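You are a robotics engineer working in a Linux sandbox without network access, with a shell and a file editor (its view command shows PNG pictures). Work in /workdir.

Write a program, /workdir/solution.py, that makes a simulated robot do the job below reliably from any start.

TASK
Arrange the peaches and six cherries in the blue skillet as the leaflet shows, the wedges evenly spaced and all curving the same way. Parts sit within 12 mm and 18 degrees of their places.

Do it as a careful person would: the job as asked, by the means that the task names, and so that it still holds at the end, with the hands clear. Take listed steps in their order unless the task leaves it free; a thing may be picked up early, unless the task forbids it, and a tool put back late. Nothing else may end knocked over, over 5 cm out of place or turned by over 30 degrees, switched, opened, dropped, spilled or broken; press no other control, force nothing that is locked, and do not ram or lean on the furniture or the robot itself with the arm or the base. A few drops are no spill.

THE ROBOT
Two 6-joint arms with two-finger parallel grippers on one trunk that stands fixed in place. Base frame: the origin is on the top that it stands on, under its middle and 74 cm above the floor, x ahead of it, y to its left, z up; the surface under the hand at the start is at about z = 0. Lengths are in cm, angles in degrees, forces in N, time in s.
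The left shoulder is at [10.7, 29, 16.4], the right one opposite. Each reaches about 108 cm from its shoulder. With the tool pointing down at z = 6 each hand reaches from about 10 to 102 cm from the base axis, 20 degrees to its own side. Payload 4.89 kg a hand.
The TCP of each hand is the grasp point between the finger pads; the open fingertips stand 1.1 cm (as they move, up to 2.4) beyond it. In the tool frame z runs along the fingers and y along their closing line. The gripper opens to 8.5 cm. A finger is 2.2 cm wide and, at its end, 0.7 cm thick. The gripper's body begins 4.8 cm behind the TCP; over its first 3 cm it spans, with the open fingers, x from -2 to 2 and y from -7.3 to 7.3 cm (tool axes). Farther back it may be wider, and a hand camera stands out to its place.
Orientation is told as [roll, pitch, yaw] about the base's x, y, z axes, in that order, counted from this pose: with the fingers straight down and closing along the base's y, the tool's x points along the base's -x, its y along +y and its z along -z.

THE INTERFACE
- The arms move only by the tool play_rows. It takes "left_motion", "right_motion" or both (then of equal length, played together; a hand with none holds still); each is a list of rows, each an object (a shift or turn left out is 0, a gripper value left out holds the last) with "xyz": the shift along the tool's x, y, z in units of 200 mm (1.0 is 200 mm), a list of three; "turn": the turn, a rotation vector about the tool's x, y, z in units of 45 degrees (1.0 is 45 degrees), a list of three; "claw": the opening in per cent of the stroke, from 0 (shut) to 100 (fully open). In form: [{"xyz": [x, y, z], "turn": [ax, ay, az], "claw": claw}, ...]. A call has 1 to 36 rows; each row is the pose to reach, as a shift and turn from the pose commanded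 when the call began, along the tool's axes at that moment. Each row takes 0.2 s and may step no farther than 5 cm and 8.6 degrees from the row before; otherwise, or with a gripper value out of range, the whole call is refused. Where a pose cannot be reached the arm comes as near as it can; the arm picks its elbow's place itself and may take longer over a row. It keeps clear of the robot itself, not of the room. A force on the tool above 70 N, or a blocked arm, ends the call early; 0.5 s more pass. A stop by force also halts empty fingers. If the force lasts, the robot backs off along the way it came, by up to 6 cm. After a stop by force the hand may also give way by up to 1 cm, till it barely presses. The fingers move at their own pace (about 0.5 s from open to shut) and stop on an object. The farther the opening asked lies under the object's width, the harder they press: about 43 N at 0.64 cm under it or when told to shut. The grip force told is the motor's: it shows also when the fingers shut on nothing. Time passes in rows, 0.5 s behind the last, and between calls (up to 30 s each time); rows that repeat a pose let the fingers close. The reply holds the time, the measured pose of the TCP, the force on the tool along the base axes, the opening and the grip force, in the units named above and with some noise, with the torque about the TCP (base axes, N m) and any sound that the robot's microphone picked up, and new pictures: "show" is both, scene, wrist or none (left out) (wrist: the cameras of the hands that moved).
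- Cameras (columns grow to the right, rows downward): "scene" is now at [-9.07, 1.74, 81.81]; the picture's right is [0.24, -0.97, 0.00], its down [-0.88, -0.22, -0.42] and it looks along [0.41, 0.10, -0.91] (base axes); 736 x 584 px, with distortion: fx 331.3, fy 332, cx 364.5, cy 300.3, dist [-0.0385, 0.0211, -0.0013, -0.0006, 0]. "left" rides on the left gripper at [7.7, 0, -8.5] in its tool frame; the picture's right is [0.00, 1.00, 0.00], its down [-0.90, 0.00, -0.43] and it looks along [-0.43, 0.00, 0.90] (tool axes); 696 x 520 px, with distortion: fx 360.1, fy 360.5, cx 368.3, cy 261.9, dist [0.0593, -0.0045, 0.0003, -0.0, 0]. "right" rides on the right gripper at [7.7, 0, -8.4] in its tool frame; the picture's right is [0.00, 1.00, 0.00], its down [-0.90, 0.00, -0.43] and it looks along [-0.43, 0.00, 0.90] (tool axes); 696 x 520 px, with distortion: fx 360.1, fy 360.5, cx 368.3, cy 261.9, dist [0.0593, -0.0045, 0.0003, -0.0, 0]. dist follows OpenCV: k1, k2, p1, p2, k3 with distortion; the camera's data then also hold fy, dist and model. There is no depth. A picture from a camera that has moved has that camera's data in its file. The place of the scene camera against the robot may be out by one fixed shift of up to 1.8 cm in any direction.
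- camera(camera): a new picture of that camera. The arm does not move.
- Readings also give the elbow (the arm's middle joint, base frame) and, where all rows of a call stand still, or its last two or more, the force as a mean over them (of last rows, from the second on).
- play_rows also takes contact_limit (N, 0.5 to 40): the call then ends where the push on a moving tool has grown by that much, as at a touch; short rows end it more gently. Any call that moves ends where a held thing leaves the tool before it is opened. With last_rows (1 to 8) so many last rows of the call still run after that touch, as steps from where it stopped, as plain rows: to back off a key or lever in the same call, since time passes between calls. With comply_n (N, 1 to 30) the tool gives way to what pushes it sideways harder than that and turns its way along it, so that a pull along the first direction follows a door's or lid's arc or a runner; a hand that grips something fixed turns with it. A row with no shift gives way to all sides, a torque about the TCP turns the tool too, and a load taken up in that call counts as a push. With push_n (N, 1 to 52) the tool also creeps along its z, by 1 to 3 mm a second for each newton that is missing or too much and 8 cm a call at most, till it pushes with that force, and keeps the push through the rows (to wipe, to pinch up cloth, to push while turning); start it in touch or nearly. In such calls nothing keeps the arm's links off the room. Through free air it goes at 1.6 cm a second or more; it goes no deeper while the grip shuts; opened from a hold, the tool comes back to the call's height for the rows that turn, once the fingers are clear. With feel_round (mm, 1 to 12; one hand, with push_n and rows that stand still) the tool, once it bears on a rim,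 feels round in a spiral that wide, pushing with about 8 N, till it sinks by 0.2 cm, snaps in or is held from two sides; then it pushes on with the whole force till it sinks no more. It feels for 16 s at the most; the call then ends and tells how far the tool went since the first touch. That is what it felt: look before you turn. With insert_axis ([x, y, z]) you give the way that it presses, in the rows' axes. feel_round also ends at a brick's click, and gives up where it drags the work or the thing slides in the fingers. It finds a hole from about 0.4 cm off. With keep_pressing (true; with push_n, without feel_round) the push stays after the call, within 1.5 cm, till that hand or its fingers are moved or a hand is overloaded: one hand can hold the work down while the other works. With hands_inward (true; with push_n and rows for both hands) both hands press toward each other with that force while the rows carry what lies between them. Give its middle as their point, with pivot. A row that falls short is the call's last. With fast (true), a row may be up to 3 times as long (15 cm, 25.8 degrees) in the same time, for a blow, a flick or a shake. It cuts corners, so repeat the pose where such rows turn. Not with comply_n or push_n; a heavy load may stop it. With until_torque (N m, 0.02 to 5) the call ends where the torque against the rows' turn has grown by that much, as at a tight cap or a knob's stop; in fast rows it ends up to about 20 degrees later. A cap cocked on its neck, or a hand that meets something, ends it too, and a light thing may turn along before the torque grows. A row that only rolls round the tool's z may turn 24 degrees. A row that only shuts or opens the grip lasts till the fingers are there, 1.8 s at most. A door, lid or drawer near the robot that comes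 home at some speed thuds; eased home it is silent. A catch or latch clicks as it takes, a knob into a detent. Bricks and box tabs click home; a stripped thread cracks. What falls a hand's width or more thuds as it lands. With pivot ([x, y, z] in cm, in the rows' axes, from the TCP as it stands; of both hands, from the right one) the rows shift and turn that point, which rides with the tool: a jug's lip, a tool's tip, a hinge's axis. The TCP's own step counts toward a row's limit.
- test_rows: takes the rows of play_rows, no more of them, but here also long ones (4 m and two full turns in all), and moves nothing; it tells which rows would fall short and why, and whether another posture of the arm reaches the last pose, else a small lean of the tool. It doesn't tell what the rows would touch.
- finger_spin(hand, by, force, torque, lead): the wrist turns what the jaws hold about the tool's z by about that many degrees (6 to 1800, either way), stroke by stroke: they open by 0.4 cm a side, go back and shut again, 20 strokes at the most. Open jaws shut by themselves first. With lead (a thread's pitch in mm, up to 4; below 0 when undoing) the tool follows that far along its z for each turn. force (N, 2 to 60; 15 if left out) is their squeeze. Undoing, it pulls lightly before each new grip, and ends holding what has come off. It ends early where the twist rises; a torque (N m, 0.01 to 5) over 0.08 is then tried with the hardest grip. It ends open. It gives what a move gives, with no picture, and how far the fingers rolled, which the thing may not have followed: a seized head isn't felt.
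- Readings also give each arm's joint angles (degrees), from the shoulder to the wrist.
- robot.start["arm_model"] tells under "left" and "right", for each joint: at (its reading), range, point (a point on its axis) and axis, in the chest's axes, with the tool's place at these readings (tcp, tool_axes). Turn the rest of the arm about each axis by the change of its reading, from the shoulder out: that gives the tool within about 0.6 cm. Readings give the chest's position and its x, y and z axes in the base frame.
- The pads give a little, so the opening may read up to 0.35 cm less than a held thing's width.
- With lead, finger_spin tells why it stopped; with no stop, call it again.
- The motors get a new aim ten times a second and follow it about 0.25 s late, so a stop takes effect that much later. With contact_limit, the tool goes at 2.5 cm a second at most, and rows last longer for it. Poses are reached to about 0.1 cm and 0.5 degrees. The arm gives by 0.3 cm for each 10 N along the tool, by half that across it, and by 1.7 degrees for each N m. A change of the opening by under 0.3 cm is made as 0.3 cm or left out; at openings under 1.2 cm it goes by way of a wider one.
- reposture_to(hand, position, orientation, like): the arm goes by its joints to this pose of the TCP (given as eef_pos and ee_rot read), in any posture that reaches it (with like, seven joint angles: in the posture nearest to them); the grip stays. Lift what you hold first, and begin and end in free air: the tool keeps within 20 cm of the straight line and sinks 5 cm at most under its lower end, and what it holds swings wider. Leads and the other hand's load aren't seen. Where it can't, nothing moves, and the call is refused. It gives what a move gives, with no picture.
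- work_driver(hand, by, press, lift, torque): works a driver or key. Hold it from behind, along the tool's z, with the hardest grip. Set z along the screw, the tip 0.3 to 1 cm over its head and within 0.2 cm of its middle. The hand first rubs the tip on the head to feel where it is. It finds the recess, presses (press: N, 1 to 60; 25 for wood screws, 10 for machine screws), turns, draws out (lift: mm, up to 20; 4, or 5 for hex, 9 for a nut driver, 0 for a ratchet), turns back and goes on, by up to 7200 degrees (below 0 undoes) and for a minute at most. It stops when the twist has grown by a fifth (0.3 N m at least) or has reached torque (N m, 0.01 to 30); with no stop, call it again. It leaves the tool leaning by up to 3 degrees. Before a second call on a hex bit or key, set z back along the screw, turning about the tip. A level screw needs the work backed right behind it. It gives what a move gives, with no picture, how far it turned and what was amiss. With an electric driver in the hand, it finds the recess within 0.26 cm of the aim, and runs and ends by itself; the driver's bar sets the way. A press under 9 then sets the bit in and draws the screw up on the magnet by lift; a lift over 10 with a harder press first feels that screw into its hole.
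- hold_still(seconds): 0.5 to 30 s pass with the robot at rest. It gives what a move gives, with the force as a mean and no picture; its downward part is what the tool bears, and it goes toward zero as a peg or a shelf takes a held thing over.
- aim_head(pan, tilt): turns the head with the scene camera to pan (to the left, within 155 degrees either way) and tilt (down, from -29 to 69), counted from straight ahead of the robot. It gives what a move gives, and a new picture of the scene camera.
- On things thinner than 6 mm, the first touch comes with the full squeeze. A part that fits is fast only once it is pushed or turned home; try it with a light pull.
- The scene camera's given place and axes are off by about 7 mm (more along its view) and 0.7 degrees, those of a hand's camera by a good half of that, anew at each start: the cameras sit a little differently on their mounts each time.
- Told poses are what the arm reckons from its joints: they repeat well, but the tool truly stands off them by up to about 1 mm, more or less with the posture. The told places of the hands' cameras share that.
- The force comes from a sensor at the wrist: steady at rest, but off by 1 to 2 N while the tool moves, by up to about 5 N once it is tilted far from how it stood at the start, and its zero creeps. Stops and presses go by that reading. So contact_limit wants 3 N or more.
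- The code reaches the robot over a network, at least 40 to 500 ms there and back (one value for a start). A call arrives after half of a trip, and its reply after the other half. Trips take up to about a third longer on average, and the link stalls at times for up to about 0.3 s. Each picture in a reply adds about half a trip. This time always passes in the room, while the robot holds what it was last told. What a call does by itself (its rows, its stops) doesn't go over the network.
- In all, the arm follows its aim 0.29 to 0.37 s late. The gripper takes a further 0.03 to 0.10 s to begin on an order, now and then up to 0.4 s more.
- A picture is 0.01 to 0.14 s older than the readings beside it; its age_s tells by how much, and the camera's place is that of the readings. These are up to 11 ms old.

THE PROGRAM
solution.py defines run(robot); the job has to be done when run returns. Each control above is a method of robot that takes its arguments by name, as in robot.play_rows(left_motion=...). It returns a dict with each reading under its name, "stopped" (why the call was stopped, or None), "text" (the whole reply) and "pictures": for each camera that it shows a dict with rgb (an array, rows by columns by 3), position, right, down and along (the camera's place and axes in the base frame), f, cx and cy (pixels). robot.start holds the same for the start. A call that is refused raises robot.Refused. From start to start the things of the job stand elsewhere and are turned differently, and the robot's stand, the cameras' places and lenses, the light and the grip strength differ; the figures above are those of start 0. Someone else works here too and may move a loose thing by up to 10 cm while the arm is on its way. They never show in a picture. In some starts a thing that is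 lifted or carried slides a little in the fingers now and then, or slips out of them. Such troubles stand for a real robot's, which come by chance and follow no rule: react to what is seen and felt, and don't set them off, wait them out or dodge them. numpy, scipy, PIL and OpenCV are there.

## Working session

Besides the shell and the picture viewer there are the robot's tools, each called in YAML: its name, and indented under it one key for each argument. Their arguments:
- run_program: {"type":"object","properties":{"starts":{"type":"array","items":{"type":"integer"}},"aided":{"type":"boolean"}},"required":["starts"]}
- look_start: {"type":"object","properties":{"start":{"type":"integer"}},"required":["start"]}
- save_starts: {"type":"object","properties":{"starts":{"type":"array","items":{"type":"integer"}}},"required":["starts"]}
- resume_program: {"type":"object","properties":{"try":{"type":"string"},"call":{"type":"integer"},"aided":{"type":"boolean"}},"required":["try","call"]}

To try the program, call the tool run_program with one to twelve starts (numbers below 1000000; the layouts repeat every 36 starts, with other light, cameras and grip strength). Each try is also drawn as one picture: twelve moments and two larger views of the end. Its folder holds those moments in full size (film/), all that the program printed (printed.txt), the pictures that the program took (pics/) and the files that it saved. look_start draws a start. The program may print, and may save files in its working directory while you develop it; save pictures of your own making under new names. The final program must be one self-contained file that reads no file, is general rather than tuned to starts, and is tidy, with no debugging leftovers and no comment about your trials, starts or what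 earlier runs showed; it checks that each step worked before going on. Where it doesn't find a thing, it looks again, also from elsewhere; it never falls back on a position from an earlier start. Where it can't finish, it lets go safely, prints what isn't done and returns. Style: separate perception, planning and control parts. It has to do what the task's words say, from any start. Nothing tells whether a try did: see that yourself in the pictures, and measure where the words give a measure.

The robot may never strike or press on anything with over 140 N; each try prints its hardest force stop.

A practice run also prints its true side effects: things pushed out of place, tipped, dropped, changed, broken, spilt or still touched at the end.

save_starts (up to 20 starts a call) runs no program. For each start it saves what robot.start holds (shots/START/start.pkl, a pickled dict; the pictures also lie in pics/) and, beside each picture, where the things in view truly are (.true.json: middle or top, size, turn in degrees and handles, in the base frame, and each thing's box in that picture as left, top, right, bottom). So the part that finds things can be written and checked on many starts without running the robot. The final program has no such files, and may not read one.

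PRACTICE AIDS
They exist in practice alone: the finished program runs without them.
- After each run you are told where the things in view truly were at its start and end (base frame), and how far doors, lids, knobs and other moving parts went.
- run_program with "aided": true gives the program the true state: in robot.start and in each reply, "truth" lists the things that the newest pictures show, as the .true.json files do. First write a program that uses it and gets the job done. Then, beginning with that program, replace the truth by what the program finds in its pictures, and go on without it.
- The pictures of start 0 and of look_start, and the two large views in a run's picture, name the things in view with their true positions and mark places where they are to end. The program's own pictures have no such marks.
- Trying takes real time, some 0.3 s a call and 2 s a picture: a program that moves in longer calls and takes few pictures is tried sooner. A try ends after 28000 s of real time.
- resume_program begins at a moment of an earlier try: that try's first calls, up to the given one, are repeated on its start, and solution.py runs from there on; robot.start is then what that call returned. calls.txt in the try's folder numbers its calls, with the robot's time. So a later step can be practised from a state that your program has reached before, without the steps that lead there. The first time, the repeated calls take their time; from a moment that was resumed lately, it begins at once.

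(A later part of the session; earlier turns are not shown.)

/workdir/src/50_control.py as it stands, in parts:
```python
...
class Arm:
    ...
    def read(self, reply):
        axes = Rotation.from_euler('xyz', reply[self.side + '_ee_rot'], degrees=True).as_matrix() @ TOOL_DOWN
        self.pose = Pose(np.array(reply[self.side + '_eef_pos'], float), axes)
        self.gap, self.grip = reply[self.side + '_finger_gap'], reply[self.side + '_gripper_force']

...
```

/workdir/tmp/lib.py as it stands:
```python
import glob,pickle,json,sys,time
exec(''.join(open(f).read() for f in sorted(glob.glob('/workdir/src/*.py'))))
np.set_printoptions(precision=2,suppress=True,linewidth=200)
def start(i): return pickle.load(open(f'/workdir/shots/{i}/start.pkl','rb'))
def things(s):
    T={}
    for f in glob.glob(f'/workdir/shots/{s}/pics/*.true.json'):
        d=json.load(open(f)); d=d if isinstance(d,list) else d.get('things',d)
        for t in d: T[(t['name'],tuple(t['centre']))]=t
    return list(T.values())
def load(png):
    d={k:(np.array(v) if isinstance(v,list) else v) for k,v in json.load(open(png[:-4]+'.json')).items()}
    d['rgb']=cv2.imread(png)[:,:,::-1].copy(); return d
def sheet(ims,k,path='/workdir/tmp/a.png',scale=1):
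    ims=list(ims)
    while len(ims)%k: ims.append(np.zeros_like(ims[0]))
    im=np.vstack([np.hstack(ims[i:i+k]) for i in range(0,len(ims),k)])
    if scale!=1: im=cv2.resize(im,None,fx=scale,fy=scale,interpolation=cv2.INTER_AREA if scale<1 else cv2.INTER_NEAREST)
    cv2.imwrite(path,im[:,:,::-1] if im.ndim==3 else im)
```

run_program:
  starts: [13,15,26]
  aided: true

```text
start 13: the program ran to its end; ended at 809 s after 697 calls; force stops 0; side effects: none; picture: runs/032_start13/film.png
truly, at the start (base frame, cm): peach wedge middle [34.7, 39.4, 1.1], turned 2.0 degrees; peach wedge middle [34.9, 33.9, 1.1], turned 7.0 degrees; peach wedge middle [35.2, 28.4, 1.1], turned -4.0 degrees; peach wedge middle [35.4, 22.9, 1.1], turned 6.0 degrees; peach wedge middle [35.7, 17.4, 1.1], turned 4.0 degrees; peach wedge middle [43.9, 39.8, 1.1], turned -3.0 degrees; peach wedge middle [44.1, 34.3, 1.1], turned 8.0 degrees; peach wedge middle [44.4, 28.8, 1.1], turned 0.0 degrees; peach wedge middle [44.6, 23.3, 1.1], turned 0.0 degrees; peach wedge middle [44.8, 17.8, 1.1], turned 8.0 degrees; peach half middle [24.8, -20.9, 1.7], turned -93.0 degrees; candied cherry middle [22.0, -26.9, 1.3], turned -93.0 degrees; candied cherry middle [21.8, -31.3, 1.3], turned -43.0 degrees; candied cherry middle [21.6, -35.7, 1.3], turned 7.0 degrees; candied cherry middle [26.8, -27.2, 1.3], turned 57.0 degrees; candied cherry middle [26.6, -31.6, 1.3], turned 107.0 degrees
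truly, at the end (base frame, cm): peach wedge middle [31.5, -2.0, 1.5], turned -82.0 degrees; peach wedge middle [31.7, -10.0, 1.5], turned -114.0 degrees; peach wedge middle [28.0, -6.7, 1.5], turned -150.0 degrees; peach wedge middle [26.8, -2.1, 1.5], turned 175.0 degrees; peach wedge middle [29.6, 6.1, 1.5], turned -151.0 degrees; peach wedge middle [33.9, 5.2, 1.5], turned 101.0 degrees; peach wedge middle [38.4, 4.1, 1.5], turned 66.0 degrees; peach wedge middle [41.9, 0.6, 1.5], turned 30.0 degrees; peach wedge middle [42.8, -4.1, 1.5], turned -6.0 degrees; peach wedge middle [40.6, -8.4, 1.5], turned -42.0 degrees; peach half middle [35.9, -3.5, 2.1], turned -82.0 degrees; candied cherry middle [22.1, -26.9, 1.3], turned -93.0 degrees; candied cherry middle [21.8, -31.3, 1.3], turned -43.0 degrees; candied cherry middle [21.6, -35.7, 1.3], turned 7.0 degrees; candied cherry middle [26.8, -27.2, 1.3], turned 57.0 degrees; candied cherry middle [26.6, -31.6, 1.3], turned 107.0 degrees
the peach wedge slipped out of the jaws; looking again
the peach wedge slipped out of the jaws; looking again
a finger met something at the peach wedge; looking again
a finger met something at the peach wedge; looking again
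the peach wedge slipped out of the jaws; looking again
the peach wedge slipped out of the jaws; looking again
the right arm fell short; looking again
TROUBLE the right arm fell short
skillet [34.83 -3.05] -42.0 real 1170

start 15: the program ran to its end; ended at 634 s after 535 calls; force stops 0; side effects: none; picture: runs/032_start15/film.png
truly, at the start (base frame, cm): peach wedge middle [35.1, 52.9, 1.1], turned -2.0 degrees; peach wedge middle [34.9, 47.4, 1.1], turned 2.0 degrees; peach wedge middle [34.7, 42.0, 1.1], turned -8.0 degrees; peach wedge middle [34.5, 36.5, 1.1], turned 1.0 degrees; peach wedge middle [34.3, 31.0, 1.1], turned -1.0 degrees; peach wedge middle [44.3, 52.6, 1.1], turned -8.0 degrees; peach wedge middle [44.1, 47.1, 1.1], turned 3.0 degrees; peach wedge middle [43.9, 41.6, 1.1], turned -5.0 degrees; peach wedge middle [43.7, 36.1, 1.1], turned -5.0 degrees; peach wedge middle [43.5, 30.6, 1.1], turned 3.0 degrees; peach half middle [18.3, -15.2, 1.7], turned -65.0 degrees; candied cherry middle [18.8, -21.8, 1.3], turned -65.0 degrees; candied cherry middle [20.7, -25.8, 1.3], turned -15.0 degrees; candied cherry middle [22.5, -29.8, 1.3], turned 35.0 degrees; candied cherry middle [23.1, -19.8, 1.3], turned 85.0 degrees; candied cherry middle [25.0, -23.8, 1.3], turned 135.0 degrees
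truly, at the end (base frame, cm): peach wedge middle [33.3, 14.9, 1.5], turned 101.0 degrees; peach wedge middle [27.9, 3.4, 1.5], turned -151.0 degrees; peach wedge middle [36.4, -0.6, 1.5], turned -77.0 degrees; peach wedge middle [31.5, 0.1, 1.5], turned -114.0 degrees; peach wedge middle [27.2, 8.2, 1.5], turned 174.0 degrees; peach wedge middle [42.6, 6.0, 1.5], turned -6.0 degrees; peach wedge middle [40.5, 1.7, 1.5], turned -42.0 degrees; peach wedge middle [38.3, 14.1, 1.5], turned 66.0 degrees; peach wedge middle [41.8, 10.8, 1.5], turned 29.0 degrees; peach wedge middle [29.4, 12.4, 1.5], turned 138.0 degrees; peach half middle [35.0, 7.1, 2.1], turned -71.0 degrees; candied cherry middle [41.7, 14.8, 1.7], turned -78.0 degrees; candied cherry middle [29.8, 16.0, 1.7], turned 59.0 degrees; candied cherry middle [24.7, 5.1, 1.7], turned 37.0 degrees; candied cherry middle [35.0, 7.1, 3.1], turned 98.0 degrees; candied cherry middle [44.2, 2.8, 1.7], turned 102.0 degrees
the cherry is not where it was; looking again
skillet [34.93  7.14] -42.3 real 960

start 26: the program ran to its end; ended at 699 s after 525 calls; force stops 0; side effects: none; picture: runs/032_start26/film.png
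truly, at the start (base frame, cm): peach wedge middle [30.8, 34.7, 1.1], turned 5.0 degrees; peach wedge middle [31.3, 29.2, 1.1], turned 10.0 degrees; peach wedge middle [31.8, 23.7, 1.1], turned -1.0 degrees; peach wedge middle [32.4, 18.2, 1.1], turned 9.0 degrees; peach wedge middle [32.9, 12.8, 1.1], turned 7.0 degrees; peach wedge middle [40.0, 35.5, 1.1], turned 0.0 degrees; peach wedge middle [40.5, 30.0, 1.1], turned 11.0 degrees; peach wedge middle [41.0, 24.6, 1.1], turned 3.0 degrees; peach wedge middle [41.5, 19.1, 1.1], turned 3.0 degrees; peach wedge middle [42.0, 13.6, 1.1], turned 11.0 degrees; peach half middle [40.9, -34.2, 1.7], turned -93.0 degrees; candied cherry middle [38.2, -40.3, 1.3], turned -93.0 degrees; candied cherry middle [38.0, -44.7, 1.3], turned -43.0 degrees; candied cherry middle [37.8, -49.1, 1.3], turned 7.0 degrees; candied cherry middle [43.0, -40.5, 1.3], turned 57.0 degrees; candied cherry middle [42.8, -44.9, 1.3], turned 107.0 degrees
truly, at the end (base frame, cm): peach wedge middle [31.2, -15.2, 1.5], turned -114.0 degrees; peach wedge middle [36.2, -15.9, 1.5], turned -78.0 degrees; peach wedge middle [27.9, -11.9, 1.5], turned -150.0 degrees; peach wedge middle [29.2, -2.8, 1.5], turned 138.0 degrees; peach wedge middle [41.7, -4.3, 1.5], turned 31.0 degrees; peach wedge middle [27.1, -7.0, 1.5], turned 174.0 degrees; peach wedge middle [33.4, -0.4, 1.5], turned 102.0 degrees; peach wedge middle [38.2, -1.0, 1.5], turned 65.0 degrees; peach wedge middle [42.7, -9.2, 1.5], turned -6.0 degrees; peach wedge middle [40.6, -13.5, 1.5], turned -42.0 degrees; peach half middle [34.9, -8.0, 2.1], turned -55.0 degrees; candied cherry middle [29.7, 0.8, 1.7], turned 40.0 degrees; candied cherry middle [24.7, -10.2, 1.7], turned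 -7.0 degrees; candied cherry middle [41.7, -0.6, 1.7], turned 144.0 degrees; candied cherry middle [34.8, -8.1, 3.1], turned 108.0 degrees; candied cherry middle [44.2, -12.3, 1.7], turned 105.0 degrees
skillet [34.83 -8.07] -42.1 real 1028
```

View /workdir/runs/032_start26/film.png

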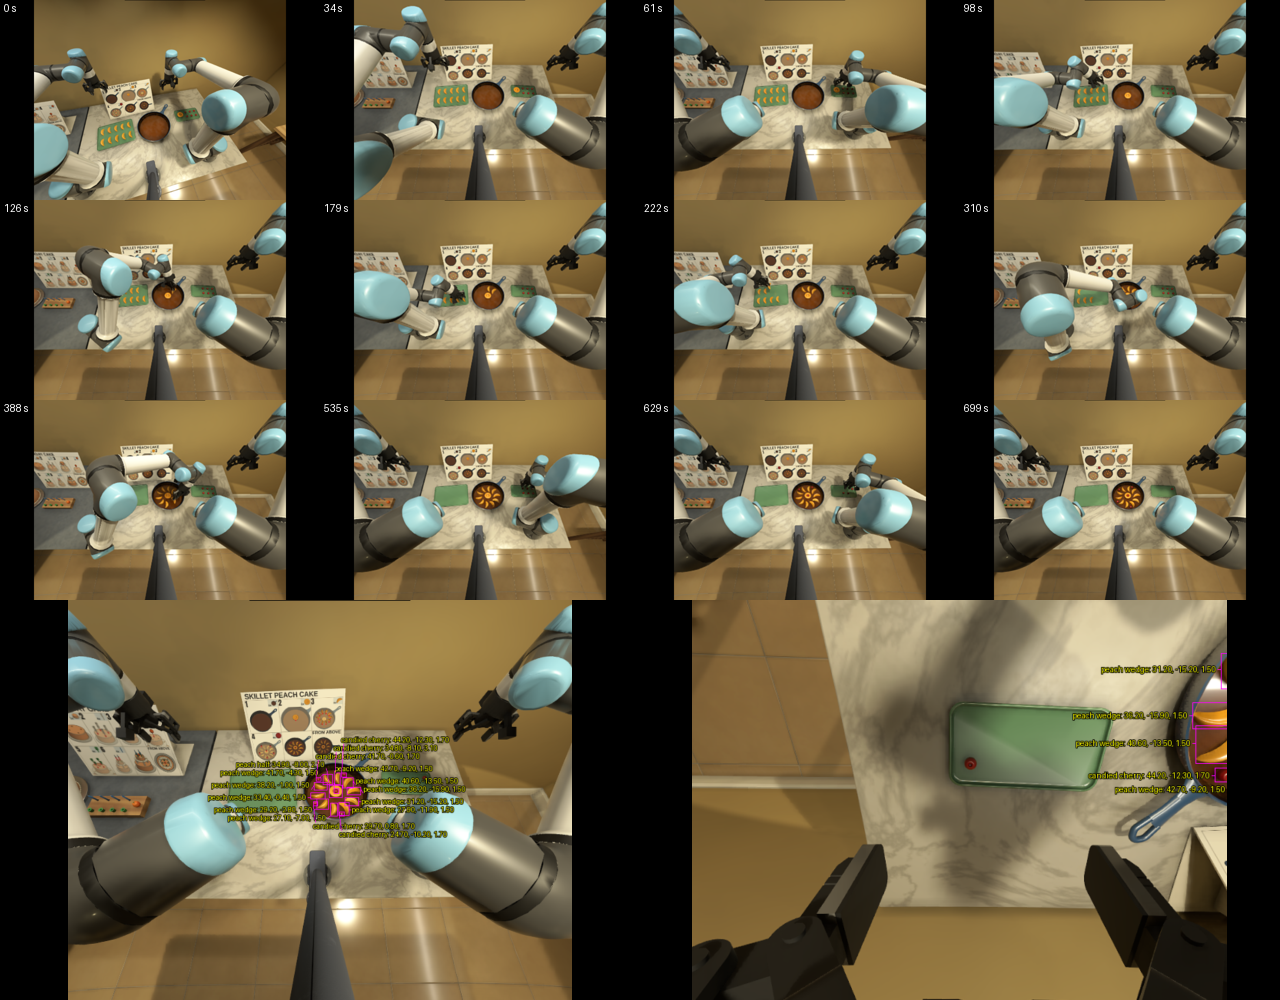

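```bash
cd /workdir; grep -n "TROUBLE" runs/032_start13/trace.txt | awk '!s[$2]++' | cut -c1-150; grep -E "fetch|deliver|put \[|turn_a|TROUBLE|left the tool|recover" runs/032_start13/trace.txt | awk '!s[$1 $3]++' | cut -c1-170
```

```text
249: 199  232.3      TROUBLE the peach wedge slipped out of the jaws
524: 413  510.4      TROUBLE the peach wedge slipped out of the jaws
571: 451  551.4       TROUBLE a finger met something at the peach wedge
619: 489  593.2       TROUBLE a finger met something at the peach wedge
821: 629  730.3        TROUBLE the peach wedge slipped out of the jaws
877: 674  779.6       TROUBLE the peach wedge slipped out of the jaws
903: 694  804.4        TROUBLE the right arm fell short
  44   51.8     fetch right  half[ 24.8 -20.9   0.5]/-93 [ half[ 24.8 -20.9   0.5]/48 s0 t0 c0.0]
  54   65.9     deliver right Hold(spin=0, tilt=0, toward=0, cost=0.0) 0 0
  58   68.3      put [ half[34.95 -3.    0.9 ]/53 s0 t0 c0.0]
  74   84.8     fetch left wedge[44.8 17.8  0.5]/8 [wedge[44.8 17.8  0.5]/8 s0 t26 c0.0]
  88  103.3     deliver left Hold(spin=0, tilt=26, toward=90, cost=0.0) 1 0
  92  106.3      put [wedge[40.75 -8.28  0.9 ]/-42 s0 t26 c0.0]
 101  116.2     fetch left wedge[44.6 23.3  0.5]/0 [wedge[44.6 23.3  0.5]/0 s0 t26 c0.0]
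 115  135.4     deliver left Hold(spin=0, tilt=26, toward=90, cost=0.0) 1 1
 119  138.4      put [wedge[42.72 -3.88  0.9 ]/-6 s0 t26 c0.0]
 128  148.3     fetch left wedge[44.4 28.8  0.5]/0 [wedge[44.4 28.8  0.5]/0 s0 t26 c0.0]
 142  166.4     deliver left Hold(spin=0, tilt=26, toward=90, cost=0.0) 1 2
 146  169.4      put [wedge[41.73  0.84  0.9 ]/30 s0 t26 c0.0]
 155  179.3     fetch left wedge[44.1 34.3  0.5]/8 [wedge[44.1 34.3  0.5]/8 s0 t26 c0.0]
 169  197.6     deliver left Hold(spin=0, tilt=26, toward=90, cost=0.0) 1 3
 173  200.5      put [wedge[38.15  4.07  0.9 ]/66 s0 t26 c0.0]
 182  210.4     fetch left wedge[35.7 17.4  0.5]/4 [wedge[35.7 17.4  0.5]/4 s0 t26 c0.0]
 196  229.1     deliver left Hold(spin=0, tilt=26, toward=90, cost=0.0) 1 4
 199  232.3      . l 17 [32.73  7.43 11.02] gap 1.25 grip 0.0 F [-1.1 -0.5  0.4] stopped in row 13 (left hand): the held thing left the tool; the commanded pose is now th
 199  232.3      TROUBLE the peach wedge slipped out of the jaws
 199  232.3    recover
 229  261.9     fetch left wedge[30.1  5.4  0.9]/-121 [wedge[30.1  5.4  0.9]/-121 s0 t26 c0.0]
 243  282.1     deliver left Hold(spin=0, tilt=26, toward=90, cost=0.0) 1 5
 247  286.2      put [wedge[29.17  2.23  0.9 ]/138 s0 t26 c0.0]
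 258  296.1     fetch left wedge[43.9 39.8  0.5]/-3 [wedge[43.9 39.8  0.5]/-3 s0 t26 c2.1]
 272  320.4     deliver left Hold(spin=0, tilt=26, toward=90, cost=0.0) 1 4
 276  324.8      put [wedge[33.35  4.63  0.9 ]/102 s0 t26 c0.3]
 285  334.7     fetch left wedge[29.1  2.3  0.9]/148 [wedge[29.1  2.3  0.9]/148 s0 t26 c0.0]
 300  360.6     deliver left Hold(spin=0, tilt=26, toward=90, cost=0.0) 1 5
 304  362.1      put [wedge[29.17  2.23  0.9 ]/138 s0 t26 c0.0]
 313  372.0     fetch left wedge[35.4 22.9  0.5]/6 [wedge[35.4 22.9  0.5]/6 s0 t26 c0.0]
 327  395.8     deliver left Hold(spin=0, tilt=26, toward=90, cost=0.0) 1 6
 331  402.6      put [wedge[27.19 -2.16  0.9 ]/174 s0 t26 c0.0]
 340  412.5     fetch left wedge[35.2 28.4  0.5]/-4 [wedge[35.2 28.4  0.5]/-4 s0 t26 c0.0]
 354  434.7     deliver left Hold(spin=0, tilt=26, toward=90, cost=0.0) 1 7
 358  439.9      put [wedge[28.17 -6.88  0.9 ]/-150 s0 t26 c0.0]
 367  450.1     fetch left wedge[34.9 33.9  0.5]/7 [wedge[34.9 33.9  0.5]/7 s0 t26 c0.0]
 381  472.6     deliver left Hold(spin=0, tilt=26, toward=90, cost=0.0) 1 8
 385  476.9      put [wedge[ 31.74 -10.12   0.9 ]/-114 s0 t26 c0.0]
 396  486.8     fetch left wedge[34.7 39.4  0.5]/2 [wedge[34.7 39.4  0.5]/2 s0 t26 c2.0]
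 410  506.7     deliver left Hold(spin=0, tilt=26, toward=90, cost=0.0) 1 9
 413  510.4      . l 17 [37.44 -7.17 10.96] gap 1.20 grip 0.1 F [0.5 0.3 1.8] stopped in row 16 (left hand): the held thing left the tool; the commanded pose is now the 
 413  510.4      TROUBLE the peach wedge slipped out of the jaws
 413  510.4    recover
 445  540.6     fetch left wedge[32.  -0.5  0.9]/-125 [wedge[32.  -0.5  0.9]/-125 s0 t26 c3.0]
 451  551.4       TROUBLE a finger met something at the peach wedge
 451  551.4    recover
 483  582.5     fetch left wedge[32.  -0.5  0.9]/-126 [wedge[32.  -0.5  0.9]/-126 s0 t26 c2.9]
 489  593.2       TROUBLE a finger met something at the peach wedge
 489  593.2    recover
 517  624.4     turn_a_wedge left (wedge[32.  -0.5  0.9]/-126)
 531  640.0     turn_a_wedge left (wedge[31.8 -0.6  0.9]/-103)
 543  652.7     turn_a_wedge left (wedge[31.8 -0.6  0.9]/-103)
 555  661.8     turn_a_wedge left (wedge[31.8 -0.6  0.9]/-103)
 567  670.8     turn_a_wedge left (wedge[31.8 -0.6  0.9]/-103)
 579  679.9     turn_a_wedge left (wedge[31.8 -0.6  0.9]/-103)
 593  692.2     turn_a_wedge left (wedge[31.5 -1.   0.9]/-90)
 609  704.6     fetch left wedge[28.5  2.6  0.9]/128 [wedge[28.5  2.6  0.9]/128 s180 t26 c1.2]
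 623  725.4     deliver left Hold(spin=180, tilt=26, toward=90, cost=0.3) 1 5
 627  726.9      put [wedge[29.19  2.23  0.9 ]/138 s180 t26 c0.0]
 629  730.3        . l 2 [28.31  1.25  6.53] gap 1.20 grip 0.1 F [-0.4  1.  -1.1] stopped in row 2 (left hand): the held thing left the tool; the commanded pose is now th
 629  730.3        TROUBLE the peach wedge slipped out of the jaws
 629  730.3    recover
 661  759.9     fetch left wedge[30.2  6.1  0.9]/-147 [wedge[30.2  6.1  0.9]/-147 s0 t26 c1.8]
 674  779.6       . l 3 [30.85  4.98  6.26] gap 1.25 grip 0.0 F [ 1.5  2.5 -0.9] stopped in row 3 (left hand): the held thing left the tool; the commanded pose is now the
 674  779.6       TROUBLE the peach wedge slipped out of the jaws
 674  779.6    recover
 694  804.4        TROUBLE the right arm fell short
```

```bash
cd /workdir && cat >> tmp/lib.py <<'E'
def runlog(run):
    D=glob.glob(f'/workdir/runs/{run}*')[0]; L=pickle.load(open(D+'/log.pkl','rb'))
    F=sorted([f for f in glob.glob(D+'/pics/*.png') if not f.split('/')[-1].startswith('000_')],key=lambda f:int(f.split('/')[-1].split('_')[0]))
    assert len(F)==len(L),(len(F),len(L))
    for l,f in zip(L,F): l['png']=f
    return L
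def show(run,ns,k=3,scale=0.75):
    L=runlog(run); ims=[]
    for n in ns:
        l=min([l for l in L if l['cam']!=['scene']],key=lambda l:abs(l['n']-n)); im=cv2.imread(l['png'])[:,:,::-1].copy()
        cv2.putText(im,str(l['n']),(5,25),0,0.8,(255,255,0),2); ims.append(im)
    sheet(ims,k,scale=scale)
E
python3 - <<'E'
exec(open('/workdir/tmp/lib.py').read())
L=runlog('032_start13'); print([(l['n'],l['cam'][0][0]) for l in L if l['n']>380])
show('032_start13',[212,424,448,613,627,640,664,686],k=3)
E
sed -n '236,249p;505,524p;555,571p' runs/032_start13/trace.txt | cut -c1-150;  sed -n '795,821p;860,877p;895,904p' runs/032_start13/trace.txt | cut -c1-170
```

```text
[(385, 'l'), (392, 'l'), (399, 'l'), (419, 's'), (423, 'l'), (427, 'l'), (434, 'r'), (438, 'r'), (448, 'l'), (457, 's'), (461, 'l'), (465, 'l'), (472, 'r'), (476, 'r'), (486, 'l'), (495, 's'), (499, 'l'), (503, 'l'), (510, 'r'), (514, 'r'), (522, 'l'), (531, 'l'), (536, 'l'), (543, 'l'), (548, 'l'), (555, 'l'), (560, 'l'), (567, 'l'), (572, 'l'), (579, 'l'), (584, 'l'), (593, 'l'), (598, 'l'), (607, 'l'), (612, 'l'), (627, 'l'), (635, 's'), (639, 'l'), (643, 'l'), (650, 'r'), (654, 'r'), (664, 'l'), (680, 's'), (684, 'l'), (688, 'l')]
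 188  219.8        . l 11 [35.64 18.64  3.91] gap 3.00 grip 0.0 F [-0.5 -0.9  1. ]  
 188  219.8        -> 0.00
 189  221.6       . l 11 [35.65 18.66  3.5 ] gap 3.00 grip 0.0 F [-0.6 -0.5  1.8] stopped in row 6 (left hand): the force on the tool changed by as mu
 190  222.4       . l 1 [35.59 18.75  3.68] gap 3.00 grip 0.1 F [-0.3 -1.   1.4]  
 191  223.3       . l 1 [35.58 18.74  3.58] gap 2.28 grip 0.0 F [-1.1 -0.3  0.7]  
 192  224.8       . l 1 [35.59 18.76  3.48] gap 1.88 grip 0.1 F [-0.8 -1.6  1.6]  
 193  225.7       . l 1 [35.6  18.73  3.39] gap 1.88 grip 0.1 F [-0.8 -1.4  1.1]  
 194  226.7       . l 1 [35.6  18.73  3.4 ] gap 1.60 grip 6.8 F [-0.8 -1.3  0.9]  
 195  228.0       . l 3 [35.56 18.76  5.94] gap 1.60 grip 7.0 F [-1.5 -1.   1.2]  
 196  229.1       . l 2 [35.54 18.75 11.03] gap 1.60 grip 6.7 F [ 0.5 -0.7  0.9]  
 196  229.1      -> True
 196  229.1     deliver left Hold(spin=0, tilt=26, toward=90, cost=0.0) 1 4
 199  232.3      . l 17 [32.73  7.43 11.02] gap 1.25 grip 0.0 F [-1.1 -0.5  0.4] stopped in row 13 (left hand): the held thing left the tool; the comm
 199  232.3      TROUBLE the peach wedge slipped out of the jaws
 399  491.5        -> <5>
 399  491.5       -> wedge[34.7 39.4  0.5]/2
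 399  491.5      take [wedge[34.7 39.4  0.5]/2 s0 t26 c2.0]
 399  491.5       descend P[34.65 40.71  3.94]
 400  492.4        . l 1 [34.54 40.66 11.05] gap 3.00 grip 0.1 F [-1.3 -1.1  1.4]  
 401  494.9        . l 1 [34.61 40.73  6.58] gap 3.00 grip 0.1 F [-0.5 -0.5  1.2]  
 402  497.7        . l 11 [34.63 40.76  3.97] gap 3.00 grip 0.2 F [-0.8 -0.7  1.5]  
 402  497.7        -> 0.00
 403  499.6       . l 11 [34.62 40.74  3.5 ] gap 3.00 grip 0.1 F [-0.1 -0.4  1.9] stopped in row 7 (left hand): the force on the tool changed by as mu
 404  500.5       . l 1 [34.6  40.64  3.6 ] gap 3.00 grip 0.0 F [ 0.  -0.1  0.8]  
 405  501.4       . l 1 [34.6  40.76  3.49] gap 2.32 grip 0.1 F [-0.7  0.1  1. ]  
 406  502.4       . l 1 [34.6  40.76  3.48] gap 1.92 grip 0.1 F [-0.7 -0.3  1.2]  
 407  503.3       . l 1 [34.6  40.77  3.39] gap 1.92 grip 0.1 F [-0.6 -0.8  0.9]  
 408  504.4       . l 1 [34.6  40.77  3.39] gap 1.55 grip 7.8 F [-0.9 -0.5  1.6]  
 409  505.6       . l 3 [34.59 40.74  5.89] gap 1.55 grip 8.6 F [-0.9 -0.1  1. ]  
 410  506.7       . l 2 [34.61 40.71 10.98] gap 1.55 grip 8.2 F [-0.9 -0.5  0.9]  
 410  506.7      -> True
 410  506.7     deliver left Hold(spin=0, tilt=26, toward=90, cost=0.0) 1 9
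 413  510.4      . l 17 [37.44 -7.17 10.96] gap 1.20 grip 0.1 F [0.5 0.3 1.8] stopped in row 16 (left hand): the held thing left the tool; the command
 413  510.4      TROUBLE the peach wedge slipped out of the jaws
 438  537.1        -> <16>
 438  537.1    advance 1 (9) (wedge[32.  -0.5  0.9]/-125)
 439  538.3     . r 2 [ 24.96 -25.25  33.  ] gap 8.53 grip 0.0 F [-1.2  1.9 -1.1]  
 441  540.6     . r 8 [ 36.9  -48.06  32.93] gap 8.53 grip 0.0 F [-0.6  1.4 -1.9]  
 445  540.6     fetch left wedge[32.  -0.5  0.9]/-125 [wedge[32.  -0.5  0.9]/-125 s0 t26 c3.0]
 447  546.3      . l 22 [33.03 -1.24 10.94] gap 3.04 grip 0.0 F [ 1.2  1.5 -0.1]  
 447  546.3      look_again left wedge[32.  -0.5  0.9]/-125
 448  546.3       note_pieces 
 448  546.3        -> <9>
 448  546.3       -> wedge[32.  -0.5  0.9]/-125
 448  546.3      take [wedge[32.  -0.5  0.9]/-125 s0 t26 c3.0]
 448  546.3       descend P[33.08 -1.25  4.34]
 449  547.3        . l 1 [33.04 -1.23 10.96] gap 3.04 grip 0.1 F [0.7 1.2 0.1]  
 450  549.6        . l 1 [33.04 -1.23  6.94] gap 3.04 grip 0.0 F [2.  1.1 0.5]  
 451  551.4        . l 11 [33.09 -1.25  6.15] gap 3.04 grip 0.1 F [1.5 1.2 1. ] stopped in row 6 (left hand): the force on the tool changed by as much
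 451  551.4        -> 1.81
 451  551.4       TROUBLE a finger met something at the peach wedge
 611  710.1      . l 22 [27.42  1.86 11.11] gap 3.00 grip 0.0 F [ 0.5  0.3 -2.2]  
 611  710.1      look_again left wedge[28.5  2.6  0.9]/128
 612  710.1       note_pieces 
 612  710.1        -> <11>
 612  710.1       -> wedge[28.5  2.6  0.9]/128
 612  710.1      take [wedge[28.5  2.6  0.9]/128 s180 t26 c1.2]
 612  710.1       descend P[27.46  1.79  4.34]
 613  711.1        . l 1 [27.42  1.86 11.1 ] gap 3.00 grip 0.2 F [ 0.1  0.8 -1.9]  
 614  713.4        . l 1 [27.43  1.82  7.  ] gap 3.00 grip 0.0 F [ 0.4  0.7 -0.5]  
 615  716.2        . l 11 [27.39  1.8   4.43] gap 3.00 grip 0.1 F [-0.2  1.5 -1.1]  
 615  716.2        -> 0.00
 616  718.3       . l 11 [27.39  1.88  3.9 ] gap 3.00 grip 0.1 F [-0.4  0.9 -0.9] stopped in row 7 (left hand): the force on the tool changed by as much as was asked; the
 617  719.1       . l 1 [27.5  1.8  4. ] gap 3.00 grip 0.0 F [-0.8  0.9 -1.2]  
 618  720.0       . l 1 [27.5   1.77  3.93] gap 2.32 grip 0.2 F [ 0.   0.8 -0.5]  
 619  721.1       . l 1 [27.5   1.77  3.93] gap 1.92 grip 0.1 F [-0.3  0.5 -0.4]  
 620  722.0       . l 1 [27.48  1.79  3.8 ] gap 1.92 grip 0.1 F [ 0.7  0.8 -0.7]  
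 621  723.0       . l 1 [27.49  1.75  3.88] gap 1.64 grip 8.8 F [0.2 0.8 1.3]  
 622  724.3       . l 3 [27.46  1.77  6.34] gap 1.64 grip 9.3 F [-0.1  1.5 -1.3]  
 623  725.4       . l 2 [27.43  1.78 10.99] gap 1.64 grip 9.3 F [-0.3  0.5 -1.3]  
 623  725.4      -> True
 623  725.4     deliver left Hold(spin=180, tilt=26, toward=90, cost=0.3) 1 5
 626  726.9      . l 4 [28.34  1.21 11.01] gap 1.64 grip 8.7 F [ 0.2  1.4 -1.2]  
 627  726.9      put [wedge[29.19  2.23  0.9 ]/138 s180 t26 c0.0]
 627  726.9       descend P[28.28  1.23  3.9 ]
 628  727.9        . l 1 [28.34  1.21 11.02] gap 1.64 grip 9.2 F [ 0.1  1.3 -1.1]  
 629  730.3        . l 2 [28.31  1.25  6.53] gap 1.20 grip 0.1 F [-0.4  1.  -1.1] stopped in row 2 (left hand): the held thing left the tool; the commanded pose is now th
 629  730.3        TROUBLE the peach wedge slipped out of the jaws
 663  765.6      look_again left wedge[30.2  6.1  0.9]/-147
 664  765.6       note_pieces 
 664  765.6        -> <6>
 664  765.6       -> wedge[30.2  6.1  0.9]/-147
 664  765.6      take [wedge[30.2  6.1  0.9]/-147 s0 t26 c1.8]
 664  765.6       descend P[30.92  5.    4.34]
 665  766.6        . l 1 [30.92  5.01 10.98] gap 3.04 grip 0.0 F [ 1.1  1.8 -0.6]  
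 666  768.9        . l 1 [30.91  4.97  6.91] gap 3.04 grip 0.0 F [ 0.7  1.3 -0.1]  
 667  771.7        . l 11 [30.96  4.98  4.33] gap 3.04 grip 0.0 F [ 1.8  1.9 -0.9]  
 667  771.7        -> 0.00
 668  773.8       . l 11 [30.96  4.97  3.92] gap 3.04 grip 0.0 F [0.8 2.1 0.2] stopped in row 7 (left hand): the force on the tool changed by as much as was asked; the c 
 669  774.6       . l 1 [30.85  5.05  4.  ] gap 3.04 grip 0.0 F [ 1.4  1.6 -0.6]  
 670  775.5       . l 1 [30.87  4.95  3.9 ] gap 2.37 grip 0.0 F [ 1.   1.4 -0.7]  
 671  776.6       . l 1 [30.87  4.95  3.9 ] gap 1.96 grip 0.1 F [ 0.9  1.6 -0.5]  
 672  777.4       . l 1 [30.96  4.95  3.81] gap 1.96 grip 0.0 F [ 1.2  1.5 -0.8]  
 673  778.5       . l 1 [30.86  4.93  3.81] gap 1.55 grip 6.4 F [1.5 1.6 0.2]  
 674  779.6       . l 3 [30.85  4.98  6.26] gap 1.25 grip 0.0 F [ 1.5  2.5 -0.9] stopped in row 3 (left hand): the held thing left the tool; the commanded pose is now the
 674  779.6       TROUBLE the peach wedge slipped out of the jaws
 687  797.3        . l 11 [40.14 28.94 26.99] gap 8.53 grip 0.0 F [ 0.1 -0.1 -0.3]  
 688  797.3       note_pieces 
 688  797.3        -> <5>
 688  797.3      measure_skillet right
 688  797.3       view right [34.83 -3.05  0.  ] 26 47.95
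 689  798.5        . l 2 [40.09 28.91 32.99] gap 8.53 grip 0.1 F [ 0.   0.3 -1.2]  
 691  800.8        . l 8 [36.97 48.07 33.  ] gap 8.53 grip 0.1 F [-0.6  1.   0.3]  
 694  804.4        . r 14 [34.26 -3.14 25.87] gap 8.53 grip 0.1 F [-0.7  1.4 -1.1]  
 694  804.4        TROUBLE the right arm fell short
 694  804.4       TROUBLE the right arm fell short
```

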